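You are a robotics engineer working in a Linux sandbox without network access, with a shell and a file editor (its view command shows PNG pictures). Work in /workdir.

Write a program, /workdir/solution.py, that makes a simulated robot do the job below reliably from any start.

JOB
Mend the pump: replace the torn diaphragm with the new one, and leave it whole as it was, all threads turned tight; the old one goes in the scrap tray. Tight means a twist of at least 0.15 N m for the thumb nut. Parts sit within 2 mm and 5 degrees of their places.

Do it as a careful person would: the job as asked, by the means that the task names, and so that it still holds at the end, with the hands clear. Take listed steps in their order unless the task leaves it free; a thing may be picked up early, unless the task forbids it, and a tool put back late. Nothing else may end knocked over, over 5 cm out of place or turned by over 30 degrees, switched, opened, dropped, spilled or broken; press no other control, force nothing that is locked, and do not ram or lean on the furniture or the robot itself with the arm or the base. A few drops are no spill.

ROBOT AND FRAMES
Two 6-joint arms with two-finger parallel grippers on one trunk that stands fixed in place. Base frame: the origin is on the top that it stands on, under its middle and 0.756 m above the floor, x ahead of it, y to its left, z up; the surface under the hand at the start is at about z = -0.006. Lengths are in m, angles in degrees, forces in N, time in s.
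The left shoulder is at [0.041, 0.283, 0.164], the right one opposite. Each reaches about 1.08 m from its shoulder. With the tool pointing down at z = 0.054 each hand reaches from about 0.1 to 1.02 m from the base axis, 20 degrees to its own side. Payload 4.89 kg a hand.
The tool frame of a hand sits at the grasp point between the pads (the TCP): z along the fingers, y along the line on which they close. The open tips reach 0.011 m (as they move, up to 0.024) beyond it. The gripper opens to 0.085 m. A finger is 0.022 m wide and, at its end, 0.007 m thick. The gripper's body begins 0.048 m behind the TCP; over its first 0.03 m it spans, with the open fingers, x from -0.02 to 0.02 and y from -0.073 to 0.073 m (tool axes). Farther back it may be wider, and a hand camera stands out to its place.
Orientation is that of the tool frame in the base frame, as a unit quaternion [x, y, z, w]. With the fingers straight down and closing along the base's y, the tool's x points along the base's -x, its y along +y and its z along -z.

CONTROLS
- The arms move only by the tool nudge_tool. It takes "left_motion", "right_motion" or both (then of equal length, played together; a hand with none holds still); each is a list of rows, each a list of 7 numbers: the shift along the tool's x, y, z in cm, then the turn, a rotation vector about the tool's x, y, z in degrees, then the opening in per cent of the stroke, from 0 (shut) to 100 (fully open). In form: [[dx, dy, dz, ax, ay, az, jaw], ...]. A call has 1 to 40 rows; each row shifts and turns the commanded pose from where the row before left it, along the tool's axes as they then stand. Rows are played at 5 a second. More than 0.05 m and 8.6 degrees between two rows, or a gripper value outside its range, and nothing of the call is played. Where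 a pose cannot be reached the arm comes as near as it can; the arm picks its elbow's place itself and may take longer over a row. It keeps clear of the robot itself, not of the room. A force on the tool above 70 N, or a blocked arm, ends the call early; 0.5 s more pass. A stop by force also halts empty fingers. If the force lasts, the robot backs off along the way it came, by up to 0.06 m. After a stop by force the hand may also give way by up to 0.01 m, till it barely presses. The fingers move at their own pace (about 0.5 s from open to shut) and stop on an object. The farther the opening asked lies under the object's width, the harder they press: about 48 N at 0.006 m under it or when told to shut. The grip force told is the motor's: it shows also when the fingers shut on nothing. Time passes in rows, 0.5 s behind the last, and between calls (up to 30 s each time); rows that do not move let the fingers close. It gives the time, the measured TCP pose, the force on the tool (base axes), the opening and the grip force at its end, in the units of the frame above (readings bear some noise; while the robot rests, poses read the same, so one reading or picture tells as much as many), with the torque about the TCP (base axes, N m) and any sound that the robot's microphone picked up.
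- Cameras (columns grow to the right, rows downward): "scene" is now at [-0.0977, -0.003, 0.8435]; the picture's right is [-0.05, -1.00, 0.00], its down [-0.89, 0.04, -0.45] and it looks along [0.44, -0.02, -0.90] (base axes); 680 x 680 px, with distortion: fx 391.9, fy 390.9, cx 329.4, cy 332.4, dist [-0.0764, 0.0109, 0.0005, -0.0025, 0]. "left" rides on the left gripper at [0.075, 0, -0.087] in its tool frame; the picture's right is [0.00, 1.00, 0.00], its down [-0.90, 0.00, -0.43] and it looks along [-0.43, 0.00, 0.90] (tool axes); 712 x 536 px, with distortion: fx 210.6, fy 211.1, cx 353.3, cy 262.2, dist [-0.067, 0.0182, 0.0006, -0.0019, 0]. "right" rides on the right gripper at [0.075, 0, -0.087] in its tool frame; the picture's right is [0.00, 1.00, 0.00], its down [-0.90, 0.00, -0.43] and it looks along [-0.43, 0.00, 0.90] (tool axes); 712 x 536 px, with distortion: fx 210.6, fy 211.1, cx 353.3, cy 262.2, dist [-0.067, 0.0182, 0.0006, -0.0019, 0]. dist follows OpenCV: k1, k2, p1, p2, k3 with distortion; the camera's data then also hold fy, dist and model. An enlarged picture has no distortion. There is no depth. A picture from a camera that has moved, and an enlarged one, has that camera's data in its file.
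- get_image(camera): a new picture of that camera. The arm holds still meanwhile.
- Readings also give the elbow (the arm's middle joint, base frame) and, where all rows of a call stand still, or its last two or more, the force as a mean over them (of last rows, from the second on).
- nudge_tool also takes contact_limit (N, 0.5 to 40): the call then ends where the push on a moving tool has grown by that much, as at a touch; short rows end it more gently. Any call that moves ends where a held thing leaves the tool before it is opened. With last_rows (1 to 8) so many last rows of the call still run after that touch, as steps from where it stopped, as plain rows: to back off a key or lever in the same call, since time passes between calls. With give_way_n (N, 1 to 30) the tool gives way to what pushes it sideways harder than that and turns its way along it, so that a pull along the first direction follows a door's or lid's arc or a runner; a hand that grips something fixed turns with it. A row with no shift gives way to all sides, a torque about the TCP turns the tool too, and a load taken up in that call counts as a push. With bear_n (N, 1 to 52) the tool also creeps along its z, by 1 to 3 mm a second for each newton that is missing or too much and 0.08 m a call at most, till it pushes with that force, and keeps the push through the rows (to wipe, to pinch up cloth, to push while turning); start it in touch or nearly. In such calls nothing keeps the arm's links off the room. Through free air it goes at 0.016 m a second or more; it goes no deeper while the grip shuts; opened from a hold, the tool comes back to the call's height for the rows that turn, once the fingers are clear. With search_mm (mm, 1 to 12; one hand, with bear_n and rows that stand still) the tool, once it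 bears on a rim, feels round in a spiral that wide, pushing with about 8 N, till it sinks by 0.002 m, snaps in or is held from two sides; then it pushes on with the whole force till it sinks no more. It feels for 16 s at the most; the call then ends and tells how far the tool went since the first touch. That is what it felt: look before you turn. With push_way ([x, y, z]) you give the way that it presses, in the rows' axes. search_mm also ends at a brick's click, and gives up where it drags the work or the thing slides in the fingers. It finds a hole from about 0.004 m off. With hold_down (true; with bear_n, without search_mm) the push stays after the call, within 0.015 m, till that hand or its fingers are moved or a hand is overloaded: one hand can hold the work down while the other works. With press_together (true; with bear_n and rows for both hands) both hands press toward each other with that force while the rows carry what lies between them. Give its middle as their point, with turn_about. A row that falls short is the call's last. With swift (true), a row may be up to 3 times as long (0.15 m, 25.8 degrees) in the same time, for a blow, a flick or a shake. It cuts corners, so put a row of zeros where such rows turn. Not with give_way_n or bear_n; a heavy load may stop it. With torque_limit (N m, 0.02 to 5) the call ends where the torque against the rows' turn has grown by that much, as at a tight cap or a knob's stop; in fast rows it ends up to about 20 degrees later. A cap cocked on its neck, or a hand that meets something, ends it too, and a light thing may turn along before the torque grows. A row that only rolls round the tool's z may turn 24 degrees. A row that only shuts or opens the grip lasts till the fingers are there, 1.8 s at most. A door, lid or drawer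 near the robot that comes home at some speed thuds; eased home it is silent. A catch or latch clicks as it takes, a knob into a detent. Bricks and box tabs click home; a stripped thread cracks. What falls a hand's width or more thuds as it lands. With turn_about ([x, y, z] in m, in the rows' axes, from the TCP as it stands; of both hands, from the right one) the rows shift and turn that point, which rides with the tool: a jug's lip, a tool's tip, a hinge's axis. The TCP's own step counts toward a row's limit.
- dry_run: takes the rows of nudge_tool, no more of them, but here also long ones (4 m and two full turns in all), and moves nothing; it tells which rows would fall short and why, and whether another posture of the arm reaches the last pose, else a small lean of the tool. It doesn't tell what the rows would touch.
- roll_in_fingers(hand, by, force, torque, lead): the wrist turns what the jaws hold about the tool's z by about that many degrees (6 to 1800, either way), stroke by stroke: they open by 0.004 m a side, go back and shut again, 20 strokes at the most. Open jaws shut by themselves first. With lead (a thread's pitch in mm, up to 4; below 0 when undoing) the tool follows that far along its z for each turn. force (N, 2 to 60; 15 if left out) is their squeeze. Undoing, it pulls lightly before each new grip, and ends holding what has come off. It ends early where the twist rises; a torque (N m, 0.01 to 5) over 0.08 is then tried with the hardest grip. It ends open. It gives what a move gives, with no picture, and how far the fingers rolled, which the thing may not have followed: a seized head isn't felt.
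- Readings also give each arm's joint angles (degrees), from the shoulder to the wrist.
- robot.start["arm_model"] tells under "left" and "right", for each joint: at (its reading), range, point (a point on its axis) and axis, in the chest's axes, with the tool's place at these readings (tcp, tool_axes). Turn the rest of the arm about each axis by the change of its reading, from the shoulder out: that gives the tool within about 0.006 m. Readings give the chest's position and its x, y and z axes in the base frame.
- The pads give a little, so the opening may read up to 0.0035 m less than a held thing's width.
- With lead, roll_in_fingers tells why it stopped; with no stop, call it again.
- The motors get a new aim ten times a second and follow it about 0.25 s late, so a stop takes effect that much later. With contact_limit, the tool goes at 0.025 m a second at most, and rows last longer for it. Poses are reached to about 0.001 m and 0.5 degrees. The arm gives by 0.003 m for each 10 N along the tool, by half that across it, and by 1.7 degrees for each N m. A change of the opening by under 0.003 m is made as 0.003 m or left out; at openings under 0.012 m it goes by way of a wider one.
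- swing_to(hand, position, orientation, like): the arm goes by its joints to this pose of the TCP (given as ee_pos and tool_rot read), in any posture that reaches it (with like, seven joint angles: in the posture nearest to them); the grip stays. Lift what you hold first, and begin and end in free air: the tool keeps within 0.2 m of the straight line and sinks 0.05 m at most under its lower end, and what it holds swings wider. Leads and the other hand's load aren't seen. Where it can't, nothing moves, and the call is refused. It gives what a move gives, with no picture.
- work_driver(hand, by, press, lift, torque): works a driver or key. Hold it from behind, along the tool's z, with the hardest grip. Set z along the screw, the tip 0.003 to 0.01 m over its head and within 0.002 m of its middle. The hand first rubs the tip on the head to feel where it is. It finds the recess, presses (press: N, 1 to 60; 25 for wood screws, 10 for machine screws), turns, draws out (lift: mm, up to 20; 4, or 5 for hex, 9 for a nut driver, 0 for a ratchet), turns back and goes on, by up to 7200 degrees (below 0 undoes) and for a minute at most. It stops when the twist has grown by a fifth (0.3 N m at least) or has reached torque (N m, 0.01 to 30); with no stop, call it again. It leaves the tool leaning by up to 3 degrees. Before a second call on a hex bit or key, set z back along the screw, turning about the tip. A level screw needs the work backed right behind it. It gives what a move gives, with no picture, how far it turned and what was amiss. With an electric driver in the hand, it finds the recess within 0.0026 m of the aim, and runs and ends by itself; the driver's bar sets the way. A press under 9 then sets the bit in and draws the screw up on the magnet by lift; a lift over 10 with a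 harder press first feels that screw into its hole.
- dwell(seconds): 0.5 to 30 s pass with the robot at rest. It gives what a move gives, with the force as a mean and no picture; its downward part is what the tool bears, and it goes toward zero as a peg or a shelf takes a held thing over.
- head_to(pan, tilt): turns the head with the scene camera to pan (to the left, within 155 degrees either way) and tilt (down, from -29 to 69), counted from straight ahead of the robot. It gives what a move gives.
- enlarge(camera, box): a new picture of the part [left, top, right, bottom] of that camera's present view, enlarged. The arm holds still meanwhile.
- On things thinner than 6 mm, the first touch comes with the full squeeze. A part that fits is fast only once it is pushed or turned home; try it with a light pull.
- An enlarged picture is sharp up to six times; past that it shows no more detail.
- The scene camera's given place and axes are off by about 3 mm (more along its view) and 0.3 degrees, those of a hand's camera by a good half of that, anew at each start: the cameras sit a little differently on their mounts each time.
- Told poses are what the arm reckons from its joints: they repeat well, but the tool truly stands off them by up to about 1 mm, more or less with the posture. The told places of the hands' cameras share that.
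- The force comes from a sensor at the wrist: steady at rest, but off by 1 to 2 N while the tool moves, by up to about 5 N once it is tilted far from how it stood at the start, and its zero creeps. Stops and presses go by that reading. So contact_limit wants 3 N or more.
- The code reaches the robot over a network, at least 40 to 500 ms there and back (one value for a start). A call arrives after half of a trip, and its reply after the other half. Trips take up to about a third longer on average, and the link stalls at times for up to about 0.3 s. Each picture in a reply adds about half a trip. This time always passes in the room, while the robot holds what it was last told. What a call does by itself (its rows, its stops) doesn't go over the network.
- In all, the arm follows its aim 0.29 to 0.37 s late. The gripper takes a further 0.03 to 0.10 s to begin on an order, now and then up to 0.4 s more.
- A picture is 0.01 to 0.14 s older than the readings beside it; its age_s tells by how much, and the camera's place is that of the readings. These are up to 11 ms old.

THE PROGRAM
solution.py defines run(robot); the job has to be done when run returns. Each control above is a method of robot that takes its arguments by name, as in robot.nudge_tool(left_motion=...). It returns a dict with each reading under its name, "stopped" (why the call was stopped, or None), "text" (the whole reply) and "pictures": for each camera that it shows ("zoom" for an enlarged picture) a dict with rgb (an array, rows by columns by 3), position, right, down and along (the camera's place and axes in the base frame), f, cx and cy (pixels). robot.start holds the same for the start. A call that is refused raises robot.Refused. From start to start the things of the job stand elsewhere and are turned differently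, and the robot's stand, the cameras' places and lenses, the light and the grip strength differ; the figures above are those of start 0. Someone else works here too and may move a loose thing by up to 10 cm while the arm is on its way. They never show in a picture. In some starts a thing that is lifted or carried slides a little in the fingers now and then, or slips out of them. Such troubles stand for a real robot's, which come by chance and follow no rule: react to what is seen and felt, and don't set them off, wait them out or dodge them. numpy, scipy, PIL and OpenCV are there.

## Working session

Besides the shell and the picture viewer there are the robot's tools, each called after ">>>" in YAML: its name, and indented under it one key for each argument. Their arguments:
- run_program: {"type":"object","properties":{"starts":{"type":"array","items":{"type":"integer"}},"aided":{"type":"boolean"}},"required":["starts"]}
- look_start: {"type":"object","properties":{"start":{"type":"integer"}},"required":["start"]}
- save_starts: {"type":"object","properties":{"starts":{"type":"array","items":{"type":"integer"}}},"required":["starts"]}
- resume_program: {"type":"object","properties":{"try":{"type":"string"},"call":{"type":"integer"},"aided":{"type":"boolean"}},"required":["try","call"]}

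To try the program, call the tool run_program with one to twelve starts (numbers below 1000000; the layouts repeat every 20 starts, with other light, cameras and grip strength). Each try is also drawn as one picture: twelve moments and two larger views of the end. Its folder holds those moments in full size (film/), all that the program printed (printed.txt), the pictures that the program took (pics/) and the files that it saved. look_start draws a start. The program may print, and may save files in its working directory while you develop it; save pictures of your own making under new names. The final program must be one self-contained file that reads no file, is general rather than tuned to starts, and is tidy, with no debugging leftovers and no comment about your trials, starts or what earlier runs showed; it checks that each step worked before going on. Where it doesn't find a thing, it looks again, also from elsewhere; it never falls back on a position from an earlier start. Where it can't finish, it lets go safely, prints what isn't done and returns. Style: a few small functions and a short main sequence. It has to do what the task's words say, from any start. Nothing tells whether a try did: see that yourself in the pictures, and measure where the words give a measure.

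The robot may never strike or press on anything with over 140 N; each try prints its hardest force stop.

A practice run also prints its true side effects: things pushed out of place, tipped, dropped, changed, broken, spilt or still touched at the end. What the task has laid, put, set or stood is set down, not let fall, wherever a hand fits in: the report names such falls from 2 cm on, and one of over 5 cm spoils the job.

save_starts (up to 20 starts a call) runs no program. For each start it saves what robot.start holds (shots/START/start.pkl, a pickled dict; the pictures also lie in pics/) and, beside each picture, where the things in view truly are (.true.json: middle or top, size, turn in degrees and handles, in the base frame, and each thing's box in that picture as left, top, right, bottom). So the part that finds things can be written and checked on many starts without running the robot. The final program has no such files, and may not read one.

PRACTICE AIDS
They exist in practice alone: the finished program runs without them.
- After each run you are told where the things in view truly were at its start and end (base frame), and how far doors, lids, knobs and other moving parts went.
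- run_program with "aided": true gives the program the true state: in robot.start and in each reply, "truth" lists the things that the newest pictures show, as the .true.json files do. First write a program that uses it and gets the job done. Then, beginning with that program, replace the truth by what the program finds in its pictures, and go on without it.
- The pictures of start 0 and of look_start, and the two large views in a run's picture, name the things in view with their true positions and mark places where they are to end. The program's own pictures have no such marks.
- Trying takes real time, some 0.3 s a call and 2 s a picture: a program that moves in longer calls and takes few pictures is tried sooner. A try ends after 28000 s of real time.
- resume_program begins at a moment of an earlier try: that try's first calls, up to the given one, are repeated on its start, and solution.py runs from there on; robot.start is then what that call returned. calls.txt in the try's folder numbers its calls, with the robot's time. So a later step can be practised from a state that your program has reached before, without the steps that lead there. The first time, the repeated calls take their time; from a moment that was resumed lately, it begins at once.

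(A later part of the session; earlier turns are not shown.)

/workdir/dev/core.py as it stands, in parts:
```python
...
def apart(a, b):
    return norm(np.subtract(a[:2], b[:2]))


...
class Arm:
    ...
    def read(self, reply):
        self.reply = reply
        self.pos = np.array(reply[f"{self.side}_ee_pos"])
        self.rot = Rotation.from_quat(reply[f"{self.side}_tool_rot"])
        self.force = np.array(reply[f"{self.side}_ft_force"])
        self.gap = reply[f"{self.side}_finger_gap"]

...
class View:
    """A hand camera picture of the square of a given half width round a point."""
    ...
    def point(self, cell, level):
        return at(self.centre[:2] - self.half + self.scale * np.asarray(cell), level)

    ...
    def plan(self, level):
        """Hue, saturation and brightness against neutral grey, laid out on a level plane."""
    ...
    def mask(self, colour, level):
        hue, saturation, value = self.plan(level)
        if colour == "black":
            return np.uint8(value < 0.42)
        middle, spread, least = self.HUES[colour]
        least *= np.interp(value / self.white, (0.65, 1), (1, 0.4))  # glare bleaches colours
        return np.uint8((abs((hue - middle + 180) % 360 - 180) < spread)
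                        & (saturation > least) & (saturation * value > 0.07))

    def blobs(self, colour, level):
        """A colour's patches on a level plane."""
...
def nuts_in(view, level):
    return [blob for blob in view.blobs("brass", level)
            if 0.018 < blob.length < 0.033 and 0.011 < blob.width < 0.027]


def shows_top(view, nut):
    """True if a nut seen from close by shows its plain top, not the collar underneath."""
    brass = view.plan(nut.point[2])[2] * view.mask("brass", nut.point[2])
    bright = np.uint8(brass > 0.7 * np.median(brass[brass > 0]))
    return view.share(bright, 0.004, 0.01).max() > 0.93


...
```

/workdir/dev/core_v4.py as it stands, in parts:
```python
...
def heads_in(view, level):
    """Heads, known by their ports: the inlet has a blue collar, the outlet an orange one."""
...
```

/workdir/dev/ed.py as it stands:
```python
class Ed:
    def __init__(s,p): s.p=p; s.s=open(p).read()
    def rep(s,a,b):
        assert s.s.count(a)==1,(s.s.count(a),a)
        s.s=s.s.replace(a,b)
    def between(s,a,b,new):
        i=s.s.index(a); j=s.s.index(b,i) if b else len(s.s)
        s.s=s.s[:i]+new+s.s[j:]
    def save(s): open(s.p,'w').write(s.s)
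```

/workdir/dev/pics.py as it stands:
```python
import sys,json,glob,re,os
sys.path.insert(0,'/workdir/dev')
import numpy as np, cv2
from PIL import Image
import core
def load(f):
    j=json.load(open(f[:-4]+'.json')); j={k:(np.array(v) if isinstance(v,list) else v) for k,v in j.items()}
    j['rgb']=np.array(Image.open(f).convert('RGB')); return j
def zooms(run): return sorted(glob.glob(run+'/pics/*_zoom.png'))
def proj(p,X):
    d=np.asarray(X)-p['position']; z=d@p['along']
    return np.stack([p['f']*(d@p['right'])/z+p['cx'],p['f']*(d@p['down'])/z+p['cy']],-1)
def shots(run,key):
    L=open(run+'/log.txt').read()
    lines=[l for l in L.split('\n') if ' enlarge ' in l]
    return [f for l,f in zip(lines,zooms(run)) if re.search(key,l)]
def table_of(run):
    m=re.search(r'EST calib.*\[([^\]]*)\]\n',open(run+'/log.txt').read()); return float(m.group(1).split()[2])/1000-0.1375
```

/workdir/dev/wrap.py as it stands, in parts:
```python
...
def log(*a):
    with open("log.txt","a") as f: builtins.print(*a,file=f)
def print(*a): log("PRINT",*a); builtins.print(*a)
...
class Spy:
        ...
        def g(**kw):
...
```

>>> run_program:
  starts: [148,153,154,155]
  aided: true

```text
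start 148: the program ran to its end; ended at 613 s after 189 calls; force stops 0; side effects: none; picture: runs/030_start148/film.png
truly, at the start (base frame, m): new diaphragm middle [0.272, 0.167, 0.001], turned 108.0 degrees; valve plate middle [0.182, 0.069, 0.091], turned -88.0 degrees; head cover middle [0.191, 0.07, 0.112], turned -88.0 degrees; thumb nut middle [0.181, 0.107, 0.129], turned -88.0 degrees; thumb nut middle [0.183, 0.031, 0.129], turned -88.0 degrees; scrap top [0.375, -0.153, -0.004], turned -77.0 degrees; leaflet middle [0.47, 0.365, 0.125], turned -75.0 degrees; scrap tray middle [0.375, -0.153, 0.005], turned -77.0 degrees
truly, at the end (base frame, m): new diaphragm middle [0.272, 0.167, 0.001], turned 108.0 degrees; valve plate middle [0.182, 0.069, 0.091], turned -88.0 degrees; head cover middle [0.191, 0.07, 0.112], turned -88.0 degrees; thumb nut middle [0.229, -0.086, 0.003], turned 21.0 degrees; scrap top [0.375, -0.153, -0.004], turned -77.0 degrees; scrap tray middle [0.375, -0.153, 0.005], turned -77.0 degrees
Trying again: the thumb nut had to be taken aslant.
Trying again: the hand met something on its way.
Trying again: the hand met something on its way.
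Trying again: the hand met something on its way.
Trying again: the hand met something on its way.
Trying again: the hand met something on its way.
Trying again: the hand met something on its way.
Trying again: the hand met something on its way.
Trying again: the hand met something on its way.
Trying again: the hand met something on its way.
Trying again: the hand met something on its way.
Trying again: the hand met something on its way.
12 tries failed

start 153: the program ran to its end; ended at 651 s after 216 calls; force stops 0; side effects: dp nut1 is still touched; picture: runs/030_start153/film.png
truly, at the start (base frame, m): new diaphragm middle [0.293, 0.207, 0.006], turned -70.0 degrees; valve plate middle [0.269, -0.027, 0.096], turned -95.0 degrees; head cover middle [0.279, -0.028, 0.117], turned -95.0 degrees; thumb nut middle [0.272, 0.011, 0.134], turned -95.0 degrees; thumb nut middle [0.266, -0.065, 0.134], turned -95.0 degrees; scrap top [0.396, -0.213, 0.001], turned -111.0 degrees; leaflet middle [0.585, 0.165, 0.13], turned -107.0 degrees; scrap tray middle [0.396, -0.213, 0.01], turned -111.0 degrees
truly, at the end (base frame, m): new diaphragm middle [0.293, 0.207, 0.006], turned -70.0 degrees; valve plate middle [0.269, -0.027, 0.096], turned -95.0 degrees; head cover middle [0.279, -0.028, 0.117], turned -95.0 degrees; thumb nut middle [0.272, 0.011, 0.134], turned -95.0 degrees; thumb nut middle [0.568, -0.172, 0.004], turned 119.0 degrees; scrap top [0.396, -0.213, 0.001], turned -111.0 degrees; scrap tray middle [0.396, -0.213, 0.01], turned -111.0 degrees; leaflet middle [0.604, 0.184, 0.13], turned -105.0 degrees
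Trying again: the thumb nut had to be taken aslant.
Trying again: the hand met something on its way.
Trying again: the hand met something on its way.
Trying again: the hand met something on its way.
Trying again: the thumb nut had to be taken aslant.
Trying again: the thumb nut is not the right way up.
Trying again: the thumb nut had to be taken aslant.
Trying again: the thumb nut had to be taken aslant.

start 154: the program ran to its end; ended at 361 s after 119 calls; force stops 0; side effects: none; picture: runs/030_start154/film.png
truly, at the start (base frame, m): new diaphragm middle [0.159, -0.105, 0.0], turned 59.0 degrees; valve plate middle [0.18, 0.024, 0.09], turned -89.0 degrees; head cover middle [0.189, 0.024, 0.111], turned -89.0 degrees; thumb nut middle [0.179, 0.062, 0.127], turned -89.0 degrees; thumb nut middle [0.181, -0.014, 0.127], turned -89.0 degrees; scrap top [0.322, -0.126, -0.005], turned -56.0 degrees; leaflet middle [0.382, 0.374, 0.124], turned -106.0 degrees
truly, at the end (base frame, m): new diaphragm middle [0.159, -0.105, 0.0], turned 59.0 degrees; valve plate middle [0.18, 0.024, 0.09], turned -89.0 degrees; head cover middle [0.189, 0.024, 0.111], turned -89.0 degrees; thumb nut middle [0.179, 0.062, 0.127], turned -89.0 degrees; thumb nut middle [0.491, -0.125, -0.003], turned -88.0 degrees; scrap top [0.322, -0.126, -0.005], turned -56.0 degrees; scrap tray middle [0.322, -0.126, 0.003], turned -56.0 degrees
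the thumb nut was not found

start 155: the program ran to its end; ended at 590 s after 188 calls; force stops 0; side effects: dp nut1 is still touched; picture: runs/030_start155/film.png
truly, at the start (base frame, m): new diaphragm middle [0.121, 0.058, 0.001], turned 142.0 degrees; valve plate middle [0.242, 0.037, 0.092], turned -90.0 degrees; head cover middle [0.252, 0.037, 0.113], turned -90.0 degrees; thumb nut middle [0.243, 0.075, 0.129], turned -90.0 degrees; thumb nut middle [0.242, -0.001, 0.129], turned -90.0 degrees; scrap top [0.353, -0.181, -0.003], turned -88.0 degrees; leaflet middle [0.5, 0.343, 0.125], turned -103.0 degrees; scrap tray middle [0.353, -0.181, 0.005], turned -88.0 degrees
truly, at the end (base frame, m): new diaphragm middle [0.121, 0.058, 0.001], turned 142.0 degrees; valve plate middle [0.242, 0.037, 0.092], turned -90.0 degrees; head cover middle [0.252, 0.037, 0.113], turned -90.0 degrees; thumb nut middle [0.243, 0.075, 0.129], turned -90.0 degrees; thumb nut middle [0.511, -0.139, -0.001], turned 163.0 degrees; scrap top [0.353, -0.181, -0.003], turned -88.0 degrees; scrap tray middle [0.353, -0.181, 0.005], turned -88.0 degrees
Trying again: the thumb nut had to be taken aslant.
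Trying again: the thumb nut had to be taken aslant.
Trying again: the thumb nut is not the right way up.
Trying again: the thumb nut had to be taken aslant.
Trying again: the thumb nut had to be taken aslant.
```

```bash
cd /workdir && for r in runs/030*; do echo $r $(grep "EST find thumb" $r/log.txt | sed 's/.*] (\([0-9]*\),.*/\1/' | cut -c1-4 | tr '\n' ' '); done
```

```text
runs/030_start148 0 0 90 90 90 90 90 90 90 90 90 90 90
runs/030_start153 0 0 90 90 90 90 EST EST 90 0
runs/030_start154 0
runs/030_start155 0 0 90 180 180 90 0
```

```bash
cd /workdir && grep -n "" runs/030_start154/log.txt | sed -n '1,200p' | grep "EST\|lay>sink\|release" | cut -c1-190; n=$(grep -n "lay>release" runs/030_start154/log.txt | tail -1 | cut -d: -f1); sed -n "$n,$((n+16))p" runs/030_start154/log.txt | cut -c1-150; ls runs/030_start154/pics | grep png | tail -26 | tr '\n' ' '
```

```text
17:EST touch 1.6294698490971482
30:EST calib [-0.7  0.2  0.4] [0.03, -0.01, -0.15] res [0.14, 0.01, -0.02, 0.06, 0.11, 0.08, -0.1, -0.08, -0.12, -0.07] [180.3 -14.5 128.3]
43:EST find new diaphragm [ 158.5 -105.4   -9.2] err [-0.5 -0.4 -0.2] (0, 59.0) [ 0. 50. 50. 85.]
52:EST find scrap tray [ 321.6 -126.    -9.2] err [-0.4 -0.  -0.2] (0, -56.0) [124.4 131.2 111.6  99.2]
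57:EST free_spot thumb nut [ 489.7 -126.5   -9.2] err None None None
62:EST find thumb nut [180.4 -15.  120.8] err [-0.6 -1.  -0.2] (0, -89.0) [26.6 20.  20.  90.1]
70:EST pick thumb nut [180.3 -14.5 120.8] err [-0.7 -0.5 -0.2] (0, -89.0) [90.  26.7 22.2 90. ]
77:75 312.9 put_aside>lay>sink [ 490.6 -125.1   18.5] [91.1  0.1 -0.1] F [ 0.4 -0.1  1.4] Tz 0.0 gap 22.0 in [-0.1 -0.4 27.5] 0 stopped in row 18 CONTACT 
78:76 314.2 put_aside>lay>release>jaws [ 490.6 -125.1   18.4] [91.1  0.1 -0.1] F [0.5 0.1 1. ] Tz 0.0 gap 37.6   
76 314.2 put_aside>lay>release>jaws [ 490.6 -125.1   18.4] [91.1  0.1 -0.1] F [0.5 0.1 1. ] Tz 0.0 gap 37.6   
77 315.4 put_aside>lay [ 490.  -125.2   68.5] [91.1  0.  -0.2] F [ 0.3  0.  -0.5] Tz -0.01 gap 37.6   
78 317.5 clear_hand [ 489.9 -125.3  310.7] [91.1  0.1 -0.1] F [ 0.4  0.1 -0.3] Tz 0.0 gap 37.6   
79 319.0 pick>find>locate>look>travel [489.2 -51.9 310.5] [90.   0.1 -0.1] F [ 0.4 -0.3  0. ] Tz 0.0 gap 37.6   
80 enlarge pick>find>locate>look>view 2.25 times; it has an f, cx and cy of its own
81 320.8 pick>find>locate>look>travel [ 489.6 -126.7  310.5] [90.   0.1 -0.1] F [0.2 0.2 0.4] Tz 0.01 gap 37.6   
82 enlarge pick>find>locate>look>view 2.73 times; it has an f, cx and cy of its own
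83 322.9 pick>find>locate>look>travel [489.1  23.9 310.9] [90.   0.1 -0.1] F [ 0.1 -0.2  0.3] Tz -0.01 gap 37.6   
84 enlarge pick>find>locate>look>view 2.31 times; it has an f, cx and cy of its own
85 325.7 pick>find>locate>look>travel [249.3  74.1 311.5] [90.   0.1 -0.1] F [0.5 0.2 0.2] Tz -0.03 gap 37.6   
86 enlarge pick>find>locate>look>view 2.26 times; it has an f, cx and cy of its own
87 327.4 pick>find>locate>look>travel [249.6   0.2 310.8] [90.   0.1 -0.1] F [0.3 0.6 0.3] Tz 0.0 gap 37.6   
88 enlarge pick>find>locate>look>view 2.73 times; it has an f, cx and cy of its own
89 329.6 pick>find>locate>look>travel [250.1 150.1 311.4] [90.  -0.2  0.3] F [ 0.2 -0.9  0.1] Tz -0.02 gap 37.6   
90 enlarge pick>find>locate>look>view 2.31 times; it has an f, cx and cy of its own
91 331.8 pick>find>locate>look>travel [199.3 274.4 311.5] [90.  -0.2  0.3] F [ 0.  -0.4  0.3] Tz -0.02 gap 37.6   
92 enlarge pick>find>locate>look>view 2.24 times; it has an f, cx and cy of its own
066_zoom.png 069_zoom.png 073_zoom.png 075_zoom.png 080_zoom.png 100_zoom.png 102_zoom.png 104_zoom.png 106_zoom.png 108_zoom.png 110_zoom.png 112_zoom.png 115_zoom.png 117_zoom.png 119_zoom.png 121_zoom.png 123_zoom.png 125_zoom.png 127_zoom.png 129_zoom.png 132_zoom.png 134_zoom.png 136_zoom.png 138_zoom.png 140_zoom.png 141_right.png 
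```

View /workdir/runs/030_start154/film.png

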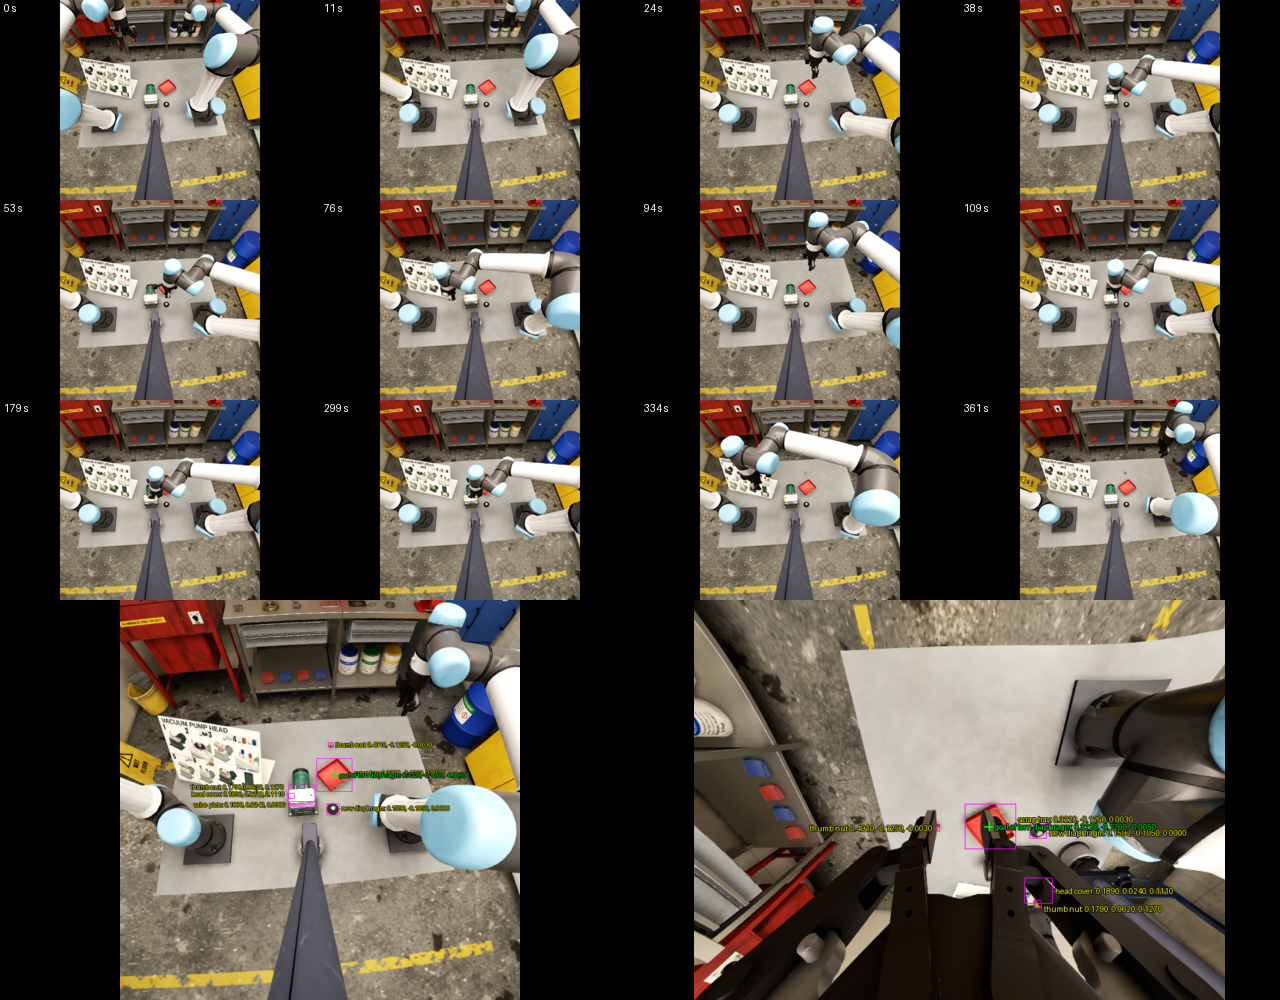

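```bash
cd /workdir && cat > /tmp/a.py <<'EOF'
import sys; sys.path.insert(0,'dev')
from pics import *
run='runs/030_start154'
X=np.array([0.4907,-0.125,-0.0092+0.0075])
tiles=[]
for n in (100,102,104,134):
    p=load(f'{run}/pics/{n}_zoom.png'); u,v=proj(p,X).astype(int)
    t=p['rgb'][v-30:v+30,u-30:u+30]; print(n,p['rgb'].shape,u,v)
    V=core.View(p,np.zeros(6),X,0.17)
    h,s,val=V.plan(X[2]); m=V.mask('brass',X[2])
    print('white',V.white,'raw',t[30,38],t[22,30],t[5,5],'hsv',h[300,312],s[300,312],val[300,312])
    print([(b.point[:2].round(3),round(b.length,4),round(b.width,4)) for b in V.blobs('brass',X[2]) if core.apart(b.point,X)<0.05])
    tiles.append(np.vstack([cv2.resize(t,(240,240),interpolation=cv2.INTER_NEAREST),cv2.resize(np.dstack([m[270:330,270:330]*255]*3),(240,240),interpolation=cv2.INTER_NEAREST)]))
Image.fromarray(np.hstack(tiles)).save('/tmp/nut154.png')
EOF
python3 /tmp/a.py
```

```text
100 (539, 712, 3) 352 339
white 1.8899186 raw [195 192 113] [203 199 118] [132 125 116] hsv 65.47785 0.3538393 1.5489097
[(array([ 0.489, -0.125]), 0.0198, 0.0198)]
102 (539, 712, 3) 353 332
white 1.7733272 raw [191 190 129] [216 215 141] [141 133 125] hsv 68.8993 0.2808758 1.5663098
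[(array([ 0.489, -0.125]), 0.0052, 0.0038)]
104 (539, 712, 3) 351 295
white 1.8954912 raw [179 177 130] [194 191 137] [128 120 114] hsv 70.72051 0.23815131 1.5928395
[]
134 (539, 712, 3) 325 269
white 1.7927567 raw [214 213 156] [216 214 154] [134 128 118] hsv 71.26355 0.22310804 1.5857624
[]
```

View /tmp/nut154.png

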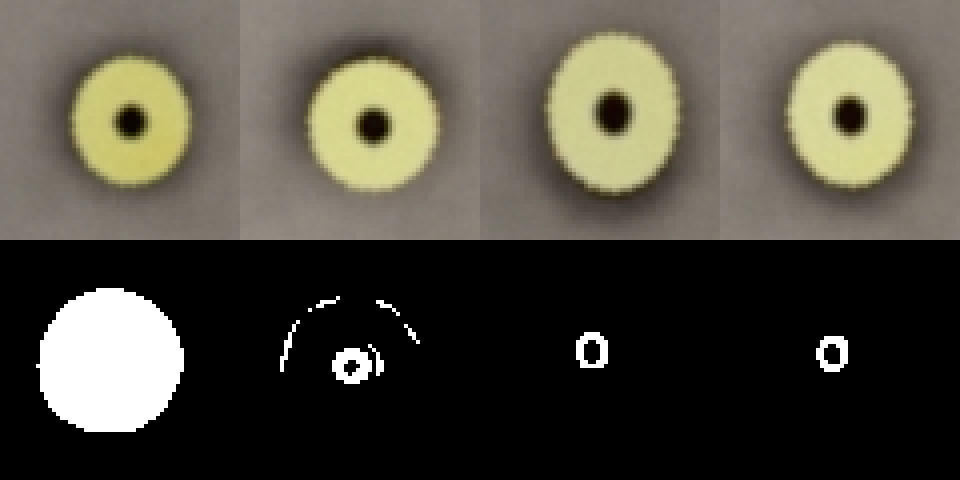

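>>> save_starts:
  starts: [300,301,302,303,304,305,306,307,308,309,310,311,312,313,314,315,316,317,318,154]

```text
shots/300: start.pkl, pics/000_scene.true.json, pics/000_right.true.json, pics/000_left.true.json
shots/301: start.pkl, pics/000_scene.true.json, pics/000_right.true.json, pics/000_left.true.json
shots/302: start.pkl, pics/000_scene.true.json, pics/000_right.true.json, pics/000_left.true.json
shots/303: start.pkl, pics/000_scene.true.json, pics/000_right.true.json, pics/000_left.true.json
shots/304: start.pkl, pics/000_scene.true.json, pics/000_right.true.json, pics/000_left.true.json
shots/305: start.pkl, pics/000_scene.true.json, pics/000_right.true.json, pics/000_left.true.json
shots/306: start.pkl, pics/000_scene.true.json, pics/000_right.true.json, pics/000_left.true.json
shots/307: start.pkl, pics/000_scene.true.json, pics/000_right.true.json, pics/000_left.true.json
shots/308: start.pkl, pics/000_scene.true.json, pics/000_right.true.json, pics/000_left.true.json
shots/309: start.pkl, pics/000_scene.true.json, pics/000_right.true.json, pics/000_left.true.json
shots/310: start.pkl, pics/000_scene.true.json, pics/000_right.true.json, pics/000_left.true.json
shots/311: start.pkl, pics/000_scene.true.json, pics/000_right.true.json, pics/000_left.true.json
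shots/312: start.pkl, pics/000_scene.true.json, pics/000_right.true.json, pics/000_left.true.json
shots/313: start.pkl, pics/000_scene.true.json, pics/000_right.true.json, pics/000_left.true.json
shots/314: start.pkl, pics/000_scene.true.json, pics/000_right.true.json, pics/000_left.true.json
shots/315: start.pkl, pics/000_scene.true.json, pics/000_right.true.json, pics/000_left.true.json
shots/316: start.pkl, pics/000_scene.true.json, pics/000_right.true.json, pics/000_left.true.json
shots/317: start.pkl, pics/000_scene.true.json, pics/000_right.true.json, pics/000_left.true.json
shots/318: start.pkl, pics/000_scene.true.json, pics/000_right.true.json, pics/000_left.true.json
shots/154: start.pkl, pics/000_scene.true.json, pics/000_right.true.json, pics/000_left.true.json
```

```bash
cd /workdir && ls shots | tr '\n' ' '; ls shots/154 shots/154/pics; python3 -c "
import json; j=json.load(open('shots/154/pics/000_right.true.json')); print(str(j)[:900])"
```

```text
0 1 10 11 12 13 14 15 154 16 17 18 19 2 3 300 301 302 303 304 305 306 307 308 309 310 311 312 313 314 315 316 317 318 4 5 6 7 8 9 shots/154:
pics
start.pkl

shots/154/pics:
000_left.json
000_left.png
000_left.true.json
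000_right.json
000_right.png
000_right.true.json
000_scene.json
000_scene.png
000_scene.true.json
{'time_s': 0.0, 'things': [{'name': 'new diaphragm', 'centre': [0.159, -0.105, 0.0], 'size': [0.052, 0.052, 0.018], 'yaw': 59.0, 'tilt': 0, 'foot_top_z': [-0.009, 0.008]}, {'name': 'valve plate', 'centre': [0.18, 0.024, 0.09], 'size': [0.098, 0.054, 0.022], 'yaw': -89.0, 'tilt': 0, 'foot_top_z': [0.079, 0.101]}, {'name': 'head cover', 'centre': [0.189, 0.024, 0.111], 'size': [0.098, 0.073, 0.02], 'yaw': -89.0, 'tilt': 0, 'foot_top_z': [0.101, 0.121]}, {'name': 'thumb nut', 'centre': [0.179, 0.062, 0.127], 'size': [0.022, 0.022, 0.013], 'yaw': -89.0, 'tilt': 0, 'foot_top_z': [0.121, 0.134]}, {'name': 'thumb nut', 'centre': [0.181, -0.014, 0.127], 'size': [0.022, 0.022, 0.013], 'yaw': -89.0, 'tilt': 0, 'foot_top_z': [0.121, 0.134]}, {'name': 'scrap', 'top': [0.322, -0.126, -0.005], 'size': [0.124, 0.104], 'yaw': -56.0}, {'name': 'leaflet', 'centre': [0.382, 0.374, 0.124], 'size': [0.42, 0.
```

>>> save_starts:
  starts: [320,321,322,323,324,325,326,327,328,329,330,331,332,333,334,335,336,337,338,339]

```text
shots/320: start.pkl, pics/000_scene.true.json, pics/000_right.true.json, pics/000_left.true.json
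shots/321: start.pkl, pics/000_scene.true.json, pics/000_right.true.json, pics/000_left.true.json
shots/322: start.pkl, pics/000_scene.true.json, pics/000_right.true.json, pics/000_left.true.json
shots/323: start.pkl, pics/000_scene.true.json, pics/000_right.true.json, pics/000_left.true.json
shots/324: start.pkl, pics/000_scene.true.json, pics/000_right.true.json, pics/000_left.true.json
shots/325: start.pkl, pics/000_scene.true.json, pics/000_right.true.json, pics/000_left.true.json
shots/326: start.pkl, pics/000_scene.true.json, pics/000_right.true.json, pics/000_left.true.json
shots/327: start.pkl, pics/000_scene.true.json, pics/000_right.true.json, pics/000_left.true.json
shots/328: start.pkl, pics/000_scene.true.json, pics/000_right.true.json, pics/000_left.true.json
shots/329: start.pkl, pics/000_scene.true.json, pics/000_right.true.json, pics/000_left.true.json
shots/330: start.pkl, pics/000_scene.true.json, pics/000_right.true.json, pics/000_left.true.json
shots/331: start.pkl, pics/000_scene.true.json, pics/000_right.true.json, pics/000_left.true.json
shots/332: start.pkl, pics/000_scene.true.json, pics/000_right.true.json, pics/000_left.true.json
shots/333: start.pkl, pics/000_scene.true.json, pics/000_right.true.json, pics/000_left.true.json
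shots/334: start.pkl, pics/000_scene.true.json, pics/000_right.true.json, pics/000_left.true.json
shots/335: start.pkl, pics/000_scene.true.json, pics/000_right.true.json, pics/000_left.true.json
shots/336: start.pkl, pics/000_scene.true.json, pics/000_right.true.json, pics/000_left.true.json
shots/337: start.pkl, pics/000_scene.true.json, pics/000_right.true.json, pics/000_left.true.json
shots/338: start.pkl, pics/000_scene.true.json, pics/000_right.true.json, pics/000_left.true.json
shots/339: start.pkl, pics/000_scene.true.json, pics/000_right.true.json, pics/000_left.true.json
```

>>> save_starts:
  starts: [340,341,342,343,344,345,346,347,348,349,350,351,352,353,354,355,356,357,358,359]

```text
shots/340: start.pkl, pics/000_scene.true.json, pics/000_right.true.json, pics/000_left.true.json
shots/341: start.pkl, pics/000_scene.true.json, pics/000_right.true.json, pics/000_left.true.json
shots/342: start.pkl, pics/000_scene.true.json, pics/000_right.true.json, pics/000_left.true.json
shots/343: start.pkl, pics/000_scene.true.json, pics/000_right.true.json, pics/000_left.true.json
shots/344: start.pkl, pics/000_scene.true.json, pics/000_right.true.json, pics/000_left.true.json
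shots/345: start.pkl, pics/000_scene.true.json, pics/000_right.true.json, pics/000_left.true.json
shots/346: start.pkl, pics/000_scene.true.json, pics/000_right.true.json, pics/000_left.true.json
shots/347: start.pkl, pics/000_scene.true.json, pics/000_right.true.json, pics/000_left.true.json
shots/348: start.pkl, pics/000_scene.true.json, pics/000_right.true.json, pics/000_left.true.json
shots/349: start.pkl, pics/000_scene.true.json, pics/000_right.true.json, pics/000_left.true.json
shots/350: start.pkl, pics/000_scene.true.json, pics/000_right.true.json, pics/000_left.true.json
shots/351: start.pkl, pics/000_scene.true.json, pics/000_right.true.json, pics/000_left.true.json
shots/352: start.pkl, pics/000_scene.true.json, pics/000_right.true.json, pics/000_left.true.json
shots/353: start.pkl, pics/000_scene.true.json, pics/000_right.true.json, pics/000_left.true.json
shots/354: start.pkl, pics/000_scene.true.json, pics/000_right.true.json, pics/000_left.true.json
shots/355: start.pkl, pics/000_scene.true.json, pics/000_right.true.json, pics/000_left.true.json
shots/356: start.pkl, pics/000_scene.true.json, pics/000_right.true.json, pics/000_left.true.json
shots/357: start.pkl, pics/000_scene.true.json, pics/000_right.true.json, pics/000_left.true.json
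shots/358: start.pkl, pics/000_scene.true.json, pics/000_right.true.json, pics/000_left.true.json
shots/359: start.pkl, pics/000_scene.true.json, pics/000_right.true.json, pics/000_left.true.json
```

>>> save_starts:
  starts: [360,361,362,363,364,365,366,367,368,369,370,371,372,373,374,375,376,377,378,379]

```text
shots/360: start.pkl, pics/000_scene.true.json, pics/000_right.true.json, pics/000_left.true.json
shots/361: start.pkl, pics/000_scene.true.json, pics/000_right.true.json, pics/000_left.true.json
shots/362: start.pkl, pics/000_scene.true.json, pics/000_right.true.json, pics/000_left.true.json
shots/363: start.pkl, pics/000_scene.true.json, pics/000_right.true.json, pics/000_left.true.json
shots/364: start.pkl, pics/000_scene.true.json, pics/000_right.true.json, pics/000_left.true.json
shots/365: start.pkl, pics/000_scene.true.json, pics/000_right.true.json, pics/000_left.true.json
shots/366: start.pkl, pics/000_scene.true.json, pics/000_right.true.json, pics/000_left.true.json
shots/367: start.pkl, pics/000_scene.true.json, pics/000_right.true.json, pics/000_left.true.json
shots/368: start.pkl, pics/000_scene.true.json, pics/000_right.true.json, pics/000_left.true.json
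shots/369: start.pkl, pics/000_scene.true.json, pics/000_right.true.json, pics/000_left.true.json
shots/370: start.pkl, pics/000_scene.true.json, pics/000_right.true.json, pics/000_left.true.json
shots/371: start.pkl, pics/000_scene.true.json, pics/000_right.true.json, pics/000_left.true.json
shots/372: start.pkl, pics/000_scene.true.json, pics/000_right.true.json, pics/000_left.true.json
shots/373: start.pkl, pics/000_scene.true.json, pics/000_right.true.json, pics/000_left.true.json
shots/374: start.pkl, pics/000_scene.true.json, pics/000_right.true.json, pics/000_left.true.json
shots/375: start.pkl, pics/000_scene.true.json, pics/000_right.true.json, pics/000_left.true.json
shots/376: start.pkl, pics/000_scene.true.json, pics/000_right.true.json, pics/000_left.true.json
shots/377: start.pkl, pics/000_scene.true.json, pics/000_right.true.json, pics/000_left.true.json
shots/378: start.pkl, pics/000_scene.true.json, pics/000_right.true.json, pics/000_left.true.json
shots/379: start.pkl, pics/000_scene.true.json, pics/000_right.true.json, pics/000_left.true.json
```

>>> save_starts:
  starts: [380,381,382,383,384,385,386,387,388,389,390,391,392,393,394,395,396,397,398,399]

```text
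shots/380: start.pkl, pics/000_scene.true.json, pics/000_right.true.json, pics/000_left.true.json
shots/381: start.pkl, pics/000_scene.true.json, pics/000_right.true.json, pics/000_left.true.json
shots/382: start.pkl, pics/000_scene.true.json, pics/000_right.true.json, pics/000_left.true.json
shots/383: start.pkl, pics/000_scene.true.json, pics/000_right.true.json, pics/000_left.true.json
shots/384: start.pkl, pics/000_scene.true.json, pics/000_right.true.json, pics/000_left.true.json
shots/385: start.pkl, pics/000_scene.true.json, pics/000_right.true.json, pics/000_left.true.json
shots/386: start.pkl, pics/000_scene.true.json, pics/000_right.true.json, pics/000_left.true.json
shots/387: start.pkl, pics/000_scene.true.json, pics/000_right.true.json, pics/000_left.true.json
shots/388: start.pkl, pics/000_scene.true.json, pics/000_right.true.json, pics/000_left.true.json
shots/389: start.pkl, pics/000_scene.true.json, pics/000_right.true.json, pics/000_left.true.json
shots/390: start.pkl, pics/000_scene.true.json, pics/000_right.true.json, pics/000_left.true.json
shots/391: start.pkl, pics/000_scene.true.json, pics/000_right.true.json, pics/000_left.true.json
shots/392: start.pkl, pics/000_scene.true.json, pics/000_right.true.json, pics/000_left.true.json
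shots/393: start.pkl, pics/000_scene.true.json, pics/000_right.true.json, pics/000_left.true.json
shots/394: start.pkl, pics/000_scene.true.json, pics/000_right.true.json, pics/000_left.true.json
shots/395: start.pkl, pics/000_scene.true.json, pics/000_right.true.json, pics/000_left.true.json
shots/396: start.pkl, pics/000_scene.true.json, pics/000_right.true.json, pics/000_left.true.json
shots/397: start.pkl, pics/000_scene.true.json, pics/000_right.true.json, pics/000_left.true.json
shots/398: start.pkl, pics/000_scene.true.json, pics/000_right.true.json, pics/000_left.true.json
shots/399: start.pkl, pics/000_scene.true.json, pics/000_right.true.json, pics/000_left.true.json
```

```bash
cd /workdir && cat > dev/light.py <<'EOF'
import sys; sys.path.insert(0,'dev')
from pics import *
rows=[]
def dproj(p,X):
    d=np.asarray(X)-p['position']; c=np.stack([d@p['right'],d@p['down'],d@p['along']],-1)
    K=np.array([[p['f'],0,p['cx']],[0,p['fy'],p['cy']],[0,0,1]])
    return cv2.projectPoints(c.reshape(-1,3),np.zeros(3),np.zeros(3),K,np.array(p['dist'],float))[0].reshape(-1,2)
for d in glob.glob('shots/*'):
    s=int(d.split('/')[1]); T=json.load(open(d+'/pics/000_scene.true.json'))['things']
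    p=load(d+'/pics/000_right.png'); rgb=np.float32(p['rgb'])
    top=rgb[60:300,150:560]
    greys=top[(top.min(2)>0.7*top.max(2))&(top.min(2)>40)]; grey=np.median(greys,0)
    best=[]
    for cam in('right','left','scene'):
        q=load(d+f'/pics/000_{cam}.png'); r=np.float32(q['rgb']); g=r[100:300,200:500]; g=np.median(g[(g.min(2)>0.7*g.max(2))&(g.min(2)>40)],0)
        for t in json.load(open(d+f'/pics/000_{cam}.true.json'))['things']:
            if t['name']=='thumb nut':
                a=np.linspace(0,6.28,12); X=np.c_[t['centre'][0]+0.007*np.cos(a),t['centre'][1]+0.007*np.sin(a),[t['foot_top_z'][1]]*12]
                uv=dproj(q,X).round().astype(int)
                try: c=np.percentile(r[uv[:,1],uv[:,0]],60,axis=0)/g
                except: continue
                best.append(cv2.cvtColor(np.float32([[c]]),cv2.COLOR_RGB2HSV)[0,0])
    noise=np.median(abs(top-cv2.GaussianBlur(top,(0,0),1.5)))
    if best: rows.append((s,*np.median(best,0),grey.mean(),grey[0]/grey[2],grey[1]*2/(grey[0]+grey[2]),noise))
R=np.array(rows); np.set_printoptions(precision=2,suppress=True,linewidth=200)
for k,n in enumerate(['hue','sat','val','grey','r/b','g','noise'],1):
    o=R[np.argsort(R[:,k])]; print(n,'low',[(int(r[0]),round(float(r[k]),2)) for r in o[:5]],'high',[(int(r[0]),round(float(r[k]),2)) for r in o[-6:]])
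print(R[R[:,0]==154],len(R))
EOF
python3 dev/light.py
```

```text
hue low [(314, 21.89), (312, 33.67), (348, 34.49), (395, 36.92), (300, 37.31)] high [(385, 66.49), (4, 69.19), (376, 69.85), (154, 80.47), (394, 85.86), (301, 122.54)]
sat low [(14, 0.05), (376, 0.05), (6, 0.07), (356, 0.08), (394, 0.08)] high [(351, 0.48), (382, 0.5), (391, 0.51), (16, 0.52), (347, 0.54), (303, 0.55)]
val low [(358, 0.43), (348, 0.47), (18, 0.52), (391, 0.53), (3, 0.56)] high [(351, 1.73), (374, 1.76), (390, 1.87), (308, 1.96), (394, 2.29), (6, 2.71)]
grey low [(351, 126.0), (391, 128.67), (16, 133.0), (387, 133.33), (15, 135.0)] high [(320, 196.33), (344, 196.67), (1, 198.67), (362, 220.0), (323, 221.67), (365, 245.33)]
r/b low [(378, 0.83), (320, 0.86), (345, 0.86), (15, 0.87), (308, 0.87)] high [(154, 1.11), (4, 1.12), (384, 1.12), (360, 1.15), (307, 1.17), (9, 1.18)]
g low [(349, 0.98), (301, 0.98), (321, 0.99), (308, 0.99), (375, 0.99)] high [(336, 1.04), (388, 1.04), (399, 1.04), (384, 1.04), (345, 1.04), (381, 1.05)]
noise low [(397, 0.64), (391, 0.67), (353, 0.69), (355, 0.69), (343, 0.73)] high [(310, 1.98), (301, 1.99), (361, 2.0), (328, 2.06), (333, 2.09), (372, 2.22)]
[[154.    80.47   0.1    0.78 146.67   1.11   1.     1.09]] 120
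```

```bash
cd /workdir && cat > dev/nutstat.py <<'EOF'
import sys,pickle; sys.path.insert(0,'dev')
from pics import *
from multiprocessing import Pool
def one(run):
    s=int(run.split('start')[1]); out=[]
    T=[t for t in json.load(open(f'shots/{s%20}/pics/000_scene.true.json'))['things'] if t['name']=='thumb nut']
    if not T: return out
    P=[np.array([*t['centre'][:2],t['foot_top_z'][1]]) for t in T]
    if os.path.exists(run+'/log.txt'):
        for m in re.finditer(r'EST free_spot thumb nut \[([^\]]*)\]',open(run+'/log.txt').read()):
            P.append(np.array(m.group(1).split(),float)/1000+(0,0,0.013))
    for f in zooms(run):
        p=load(f); V=None
        for k,X in enumerate(P[:4]):
            if (X-p['position'])@p['along']<0.05: continue
            u,v=proj(p,X); H,W=p['rgb'].shape[:2]
            if not(25<u<W-25 and 25<v<H-25): continue
            V=V or core.View(p,np.zeros(6),X,0.02)
            g=np.mgrid[-20:20:0.5,-20:20:0.5].transpose(1,2,0)/1000
            uv=np.float32(proj(p,X+np.dstack([g,np.zeros((80,80))])))
            c=cv2.remap(V.rgb,uv[...,0],uv[...,1],cv2.INTER_LINEAR)
            G=cv2.GaussianBlur(c[...,1],(0,0),2); i,j=np.unravel_index(G[32:48,32:48].argmin(),(16,16)); i+=32;j+=32
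            r=np.hypot(*(np.mgrid[:80,:80]-np.array([i,j])[:,None,None]))/2
            ring=c[(r>5.5)&(r<9)]; med=np.median(ring,0)
            if ring[:,1].std()<0.12*med[1] and med[1]>0.5 and med[2]<0.97*med[1]:
                out.append((s,f,k,X,med,c))
    return out
if __name__=='__main__':
    cv2.setNumThreads(1)
    with Pool(4) as P: R=sum(P.map(one,sorted(glob.glob('runs/0*'))),[])
    pickle.dump(R,open('/tmp/nuts.pkl','wb'))
    print(len(R),len({r[0] for r in R}))
EOF
nproc; time python3 dev/nutstat.py; cat > /tmp/b.py <<'EOF'
import pickle,numpy as np,cv2
from PIL import Image
R=pickle.load(open('/tmp/nuts.pkl','rb'))
best={}
for s,f,k,X,m,c in R:
    y=(2*m[1]-m[0]-m[2])/m.max()
    if y>0.04 and (s not in best or y<best[s][0]): best[s]=(y,m,c,k,f)
o=sorted(best,key=lambda s:best[s][0])[:24]
tiles=[]
for s in o:
    y,m,c,k,f=best[s]; print(s,k,round(float(y),2),cv2.cvtColor(np.float32([[m]]),cv2.COLOR_RGB2HSV)[0,0].round(2),end=' | ')
    t=cv2.resize(np.uint8(np.clip(c/c.max()*255,0,255)),(120,120)); cv2.putText(t,str(s),(2,12),0,0.45,(255,0,0)); tiles.append(t)
Image.fromarray(np.vstack([np.hstack(tiles[i:i+8]) for i in(0,8,16)])).save('/tmp/pale.png')
EOF
python3 /tmp/b.py
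```

```text
2
3474 62
113 2 0.19 [60.45  0.19  1.45] | 115 0 0.2 [39.01  0.66  1.34] | 110 0 0.21 [39.85  0.64  1.59] | 119 0 0.21 [39.71  0.66  1.73] | 102 0 0.22 [40.45  0.62  1.36] | 114 3 0.22 [41.14  0.6   1.41] | 117 0 0.23 [39.85  0.69  1.2 ] | 0 0 0.23 [38.6   0.79  1.  ] | 106 0 0.23 [40.39  0.65  1.82] | 116 0 0.23 [40.65  0.64  1.77] | 118 0 0.23 [39.03  0.76  1.36] | 101 2 0.23 [60.51  0.23  1.65] | 134 1 0.23 [59.52  0.24  1.49] | 217 0 0.23 [39.01  0.78  1.2 ] | 108 1 0.24 [59.03  0.24  1.45] | 111 0 0.24 [38.6   0.82  1.26] | 112 1 0.24 [43.73  0.51  2.27] | 125 0 0.24 [39.06  0.79  1.41] | 210 0 0.24 [39.32  0.77  1.16] | 218 0 0.24 [39.22  0.79  1.21] | 123 3 0.24 [39.42  0.78  2.23] | 127 0 0.25 [39.16  0.8   1.28] | 132 3 0.25 [39.75  0.76  2.71] | 103 0 0.25 [41.29  0.66  1.74] | 
real	2m29.351s
user	4m32.901s
sys	0m8.437s
```

View /tmp/pale.png

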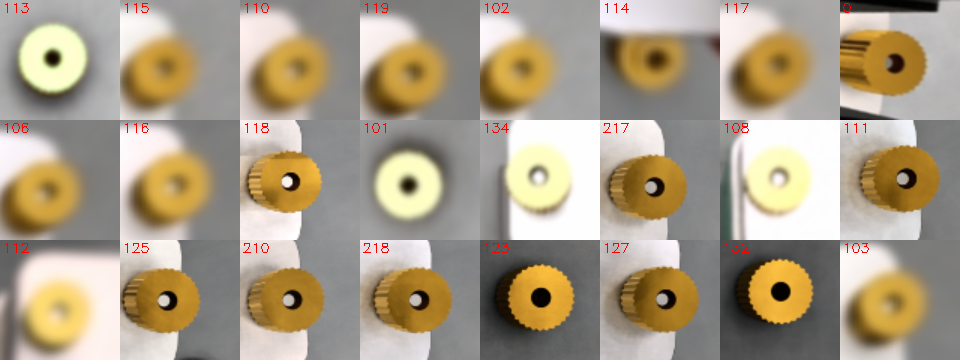

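```bash
cd /workdir && cat > /tmp/e.py <<'EOF'
import sys; sys.path.insert(0,'dev')
from ed import Ed
e=Ed('dev/core.py')
e.rep('''        return np.uint8((abs((hue - middle + 180) % 360 - 180) < spread)
                        & (saturation > least) & (saturation * value > 0.07))
''','''        mask = ((abs((hue - middle + 180) % 360 - 180) < spread)
                & (saturation > least) & (saturation * value > 0.07))
        if colour == "brass":  # where it shines, it is pale yellow
            yellow = saturation * np.interp(hue, (30, 60, 95, 110), (0, 1, 1, 0))
            mask |= (yellow > 0.12) & (value > 0.85)
        return np.uint8(mask)
''')
e.save()
EOF
python3 /tmp/e.py; cat > dev/cmp_mask.py <<'EOF'
import sys,pickle; sys.path.insert(0,'dev')
from pics import *
import core_v4
from multiprocessing import Pool
R=pickle.load(open('/tmp/nuts.pkl','rb'))
R=[r[:5] for r in R if (2*r[4][1]-r[4][0]-r[4][2])/r[4].max()>0.1]
def one(r):
    s,f,k,X,m=r; p=load(f); X=X-(0,0,0.0055)
    span=np.linalg.norm(X-p['position'])*p['rgb'].shape[0]/p['f']
    half=0.17 if span>0.2 else 0.031; out=[]
    for c in(core_v4,core):
        V=c.View(p,np.zeros(6),X,half); N=c.nuts_in(V,X[2]); n=[b for b in N if c.apart(b.point,X)<0.008]
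        out.append(([*n[0].point[:2],n[0].length] if n else [np.nan]*3)+[len(N)-len(n), (c.shows_top(V,n[0]) if n and half<0.1 and k>1 else -1)])
    return s,half,m[2]/m[1],np.array(out,float),f
if __name__=='__main__':
    cv2.setNumThreads(1)
    pale=[r for r in R if r[4][2]/r[4][1]>0.55]; rest=[r for r in R if r[4][2]/r[4][1]<=0.55][::5]
    for name,S in(('pale',pale),('rest',rest)):
        with Pool(2) as P: O=P.map(one,S)
        for h in(0.17,0.031):
            A=np.array([o[3] for o in O if o[1]==h]); d=np.linalg.norm(A[:,0,:2]-A[:,1,:2],axis=1)*1000
            print(name,h,len(A),'missed',np.isnan(A[:,:,0]).sum(0),'others',A[:,:,3].sum(0),'nottop',(A[:,:,4]==0).sum(0),'shift',np.nanpercentile(d,[50,95,100]).round(2),'len',np.nanpercentile(A[:,1,2]*1000,[0,50,100]).round(1))
        print([(o[0],o[4][5:8],o[4][-12:-9]) for o in O if np.isnan(o[3][1,0])][:20], sorted({o[0] for o in O if np.isnan(o[3][0,0])}))
EOF
time python3 dev/cmp_mask.py
```

```text
pale 0.17 370 missed [13  1] others [259. 265.] nottop [0 0] shift [0.63 1.28 4.07] len [21.  24.4 27.2]Traceback (most recent call last):
  File "/workdir/dev/cmp_mask.py", line 21, in <module>
    A=np.array([o[3] for o in O if o[1]==h]); d=np.linalg.norm(A[:,0,:2]-A[:,1,:2],axis=1)*1000
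                                                               ~^^^^^^^^
IndexError: too many indices for array: array is 1-dimensional, but 3 were indexed

real	0m24.293s
user	0m46.762s
sys	0m0.296s
```

```bash
cd /workdir && cat > /tmp/c.py <<'EOF'
import sys,pickle; sys.path.insert(0,'dev')
from pics import *
import core_v4
R=pickle.load(open('/tmp/nuts.pkl','rb'))
pale=[r for r in R if r[4][2]/r[4][1]>0.55 and (2*r[4][1]-r[4][0]-r[4][2])/r[4].max()>0.1]
print(sorted({r[0] for r in pale}))
tiles=[]
for s,f,k,X,m,c in pale[::16][:24]:
    p=load(f); X=X-(0,0,0.0055); span=np.linalg.norm(X-p['position'])*p['rgb'].shape[0]/p['f']; print(s,k,round(span,2),end=' | ')
    Vs=[c.View(p,np.zeros(6),X,0.025) for c in(core_v4,core)]
    t=cv2.cvtColor(cv2.merge(Vs[0].plan(X[2])),cv2.COLOR_HSV2RGB); t=np.uint8(np.clip(t/t.max()*255,0,255)).copy()
    for V,col in zip(Vs,((255,0,0),(0,0,255))): cv2.drawContours(t,cv2.findContours(V.mask('brass',X[2]),cv2.RETR_LIST,1)[0],-1,col,4)
    tiles.append(cv2.resize(t,(140,140),interpolation=cv2.INTER_AREA))
tiles+=[tiles[0]*0]*24
Image.fromarray(np.vstack([np.hstack(tiles[i:i+8]) for i in(0,8,16)])).save('/tmp/pale.png')
EOF
python3 /tmp/c.py
```

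```text
[0, 101, 102, 103, 104, 105, 107, 108, 110, 112, 113, 114, 115, 116, 117, 118, 121, 126, 128, 129, 130, 131, 133, 134, 135, 137, 138, 141, 144, 148, 151, 153, 154, 210, 214, 215, 218, 219]
0 2 0.97 | 101 3 0.39 | 101 3 0.38 | 107 2 0.48 | 110 2 0.39 | 101 3 0.47 | 102 3 0.39 | 104 3 0.98 | 113 2 0.38 | 113 2 0.49 | 118 1 0.41 | 118 2 0.38 | 108 1 0.42 | 113 2 0.41 | 113 2 0.42 | 121 3 0.38 | 128 2 0.47 | 131 3 0.38 | 137 3 0.77 | 137 2 0.49 | 138 2 0.5 | 215 1 0.4 | 154 0 0.44 | 154 2 0.46 | 
```

View /tmp/pale.png

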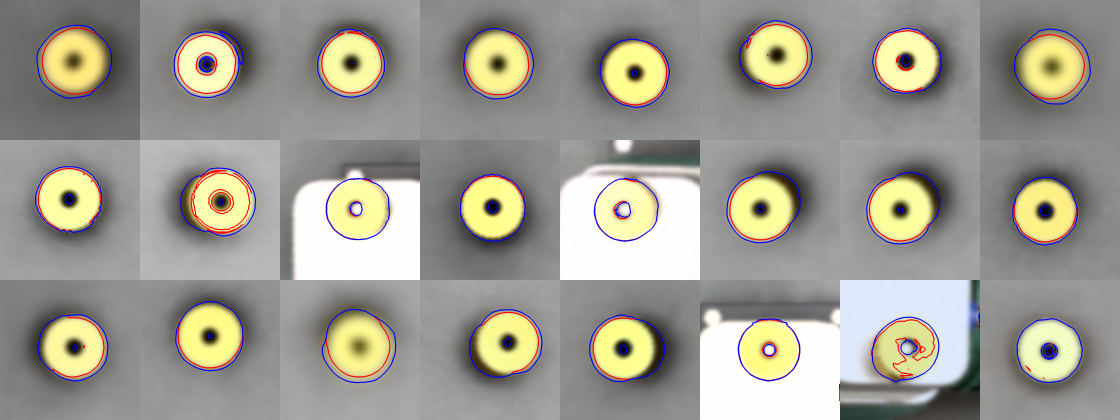

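```bash
cd /workdir && sed -i 's/^        for h in(0.17,0.031):/        for h in sorted({o[1] for o in O}):/' dev/cmp_mask.py && python3 dev/cmp_mask.py; cat > dev/cmp_head.py <<'EOF'
import sys,pickle; sys.path.insert(0,'dev')
from pics import *
import core_v4
from multiprocessing import Pool
def one(run):
    s=int(run.split('start')[1]); out=[]
    if not os.path.exists(run+'/log.txt'): return out
    P=[np.array(m.group(1).split(),float)/1000+(0,0,0.032) for m in re.finditer(r'EST pick head \[([^\]]*)\]',open(run+'/log.txt').read())][:2]
    if not P:
        t=[t for t in json.load(open(f'shots/{s%20}/pics/000_scene.true.json'))['things'] if t['name']=='valve plate']
        P=[np.array([*t[0]['centre'][:2],t[0]['foot_top_z'][0]+0.032])] if t else []
    for f in zooms(run):
        p=load(f)
        for X in P:
            if core.apart(p['position'],X)<0.09 and p['position'][2]-X[2]>0.25 and np.linalg.norm(X-p['position'])*p['rgb'].shape[0]/p['f']>0.2:
                o=[]
                for c in(core_v4,core):
                    H=c.heads_in(c.View(p,np.zeros(6),X,0.17),X[2]); n=[b for b in H if c.apart(b.point,X)<0.008]
                    o.append([c.apart(n[0].point,X)*1000 if n else np.nan,len(H)-len(n)])
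                out.append((s,f,np.array(o)))
    return out
if __name__=='__main__':
    cv2.setNumThreads(1)
    with Pool(2) as P: O=sum(P.map(one,sorted(glob.glob('runs/01[2-9]*')+glob.glob('runs/0[2-9]*'))),[])
    A=np.array([o[2] for o in O]); print(len(A),'missed',np.isnan(A[:,:,0]).sum(0),'others',A[:,:,1].sum(0),'err',np.nanpercentile(A[:,:,0],[50,95],axis=0).round(2).tolist())
    print('new only misses',[o[1] for o in O if np.isnan(o[2][1,0]) and not np.isnan(o[2][0,0])])
    print('old only misses',[o[1] for o in O if np.isnan(o[2][0,0]) and not np.isnan(o[2][1,0])])
EOF
python3 dev/cmp_head.py
```

```text
pale 0.17 370 missed [13  1] others [259. 265.] nottop [0 0] shift [0.63 1.28 4.07] len [21.  24.4 27.2]
[(115, '012', '096')] [113, 154]
rest 0.031 117 missed [0 0] others [0. 0.] nottop [0 0] shift [0.   0.03 0.14] len [21.6 22.8 29.6]
rest 0.17 504 missed [0 1] others [351. 352.] nottop [0 0] shift [0.16 0.66 1.14] len [21.2 24.  29.3]
[(122, '020', '099')] []
881 missed [261 261] others [7. 7.] err [[1.94, 1.95], [4.39, 4.46]]
new only misses []
old only misses []
```

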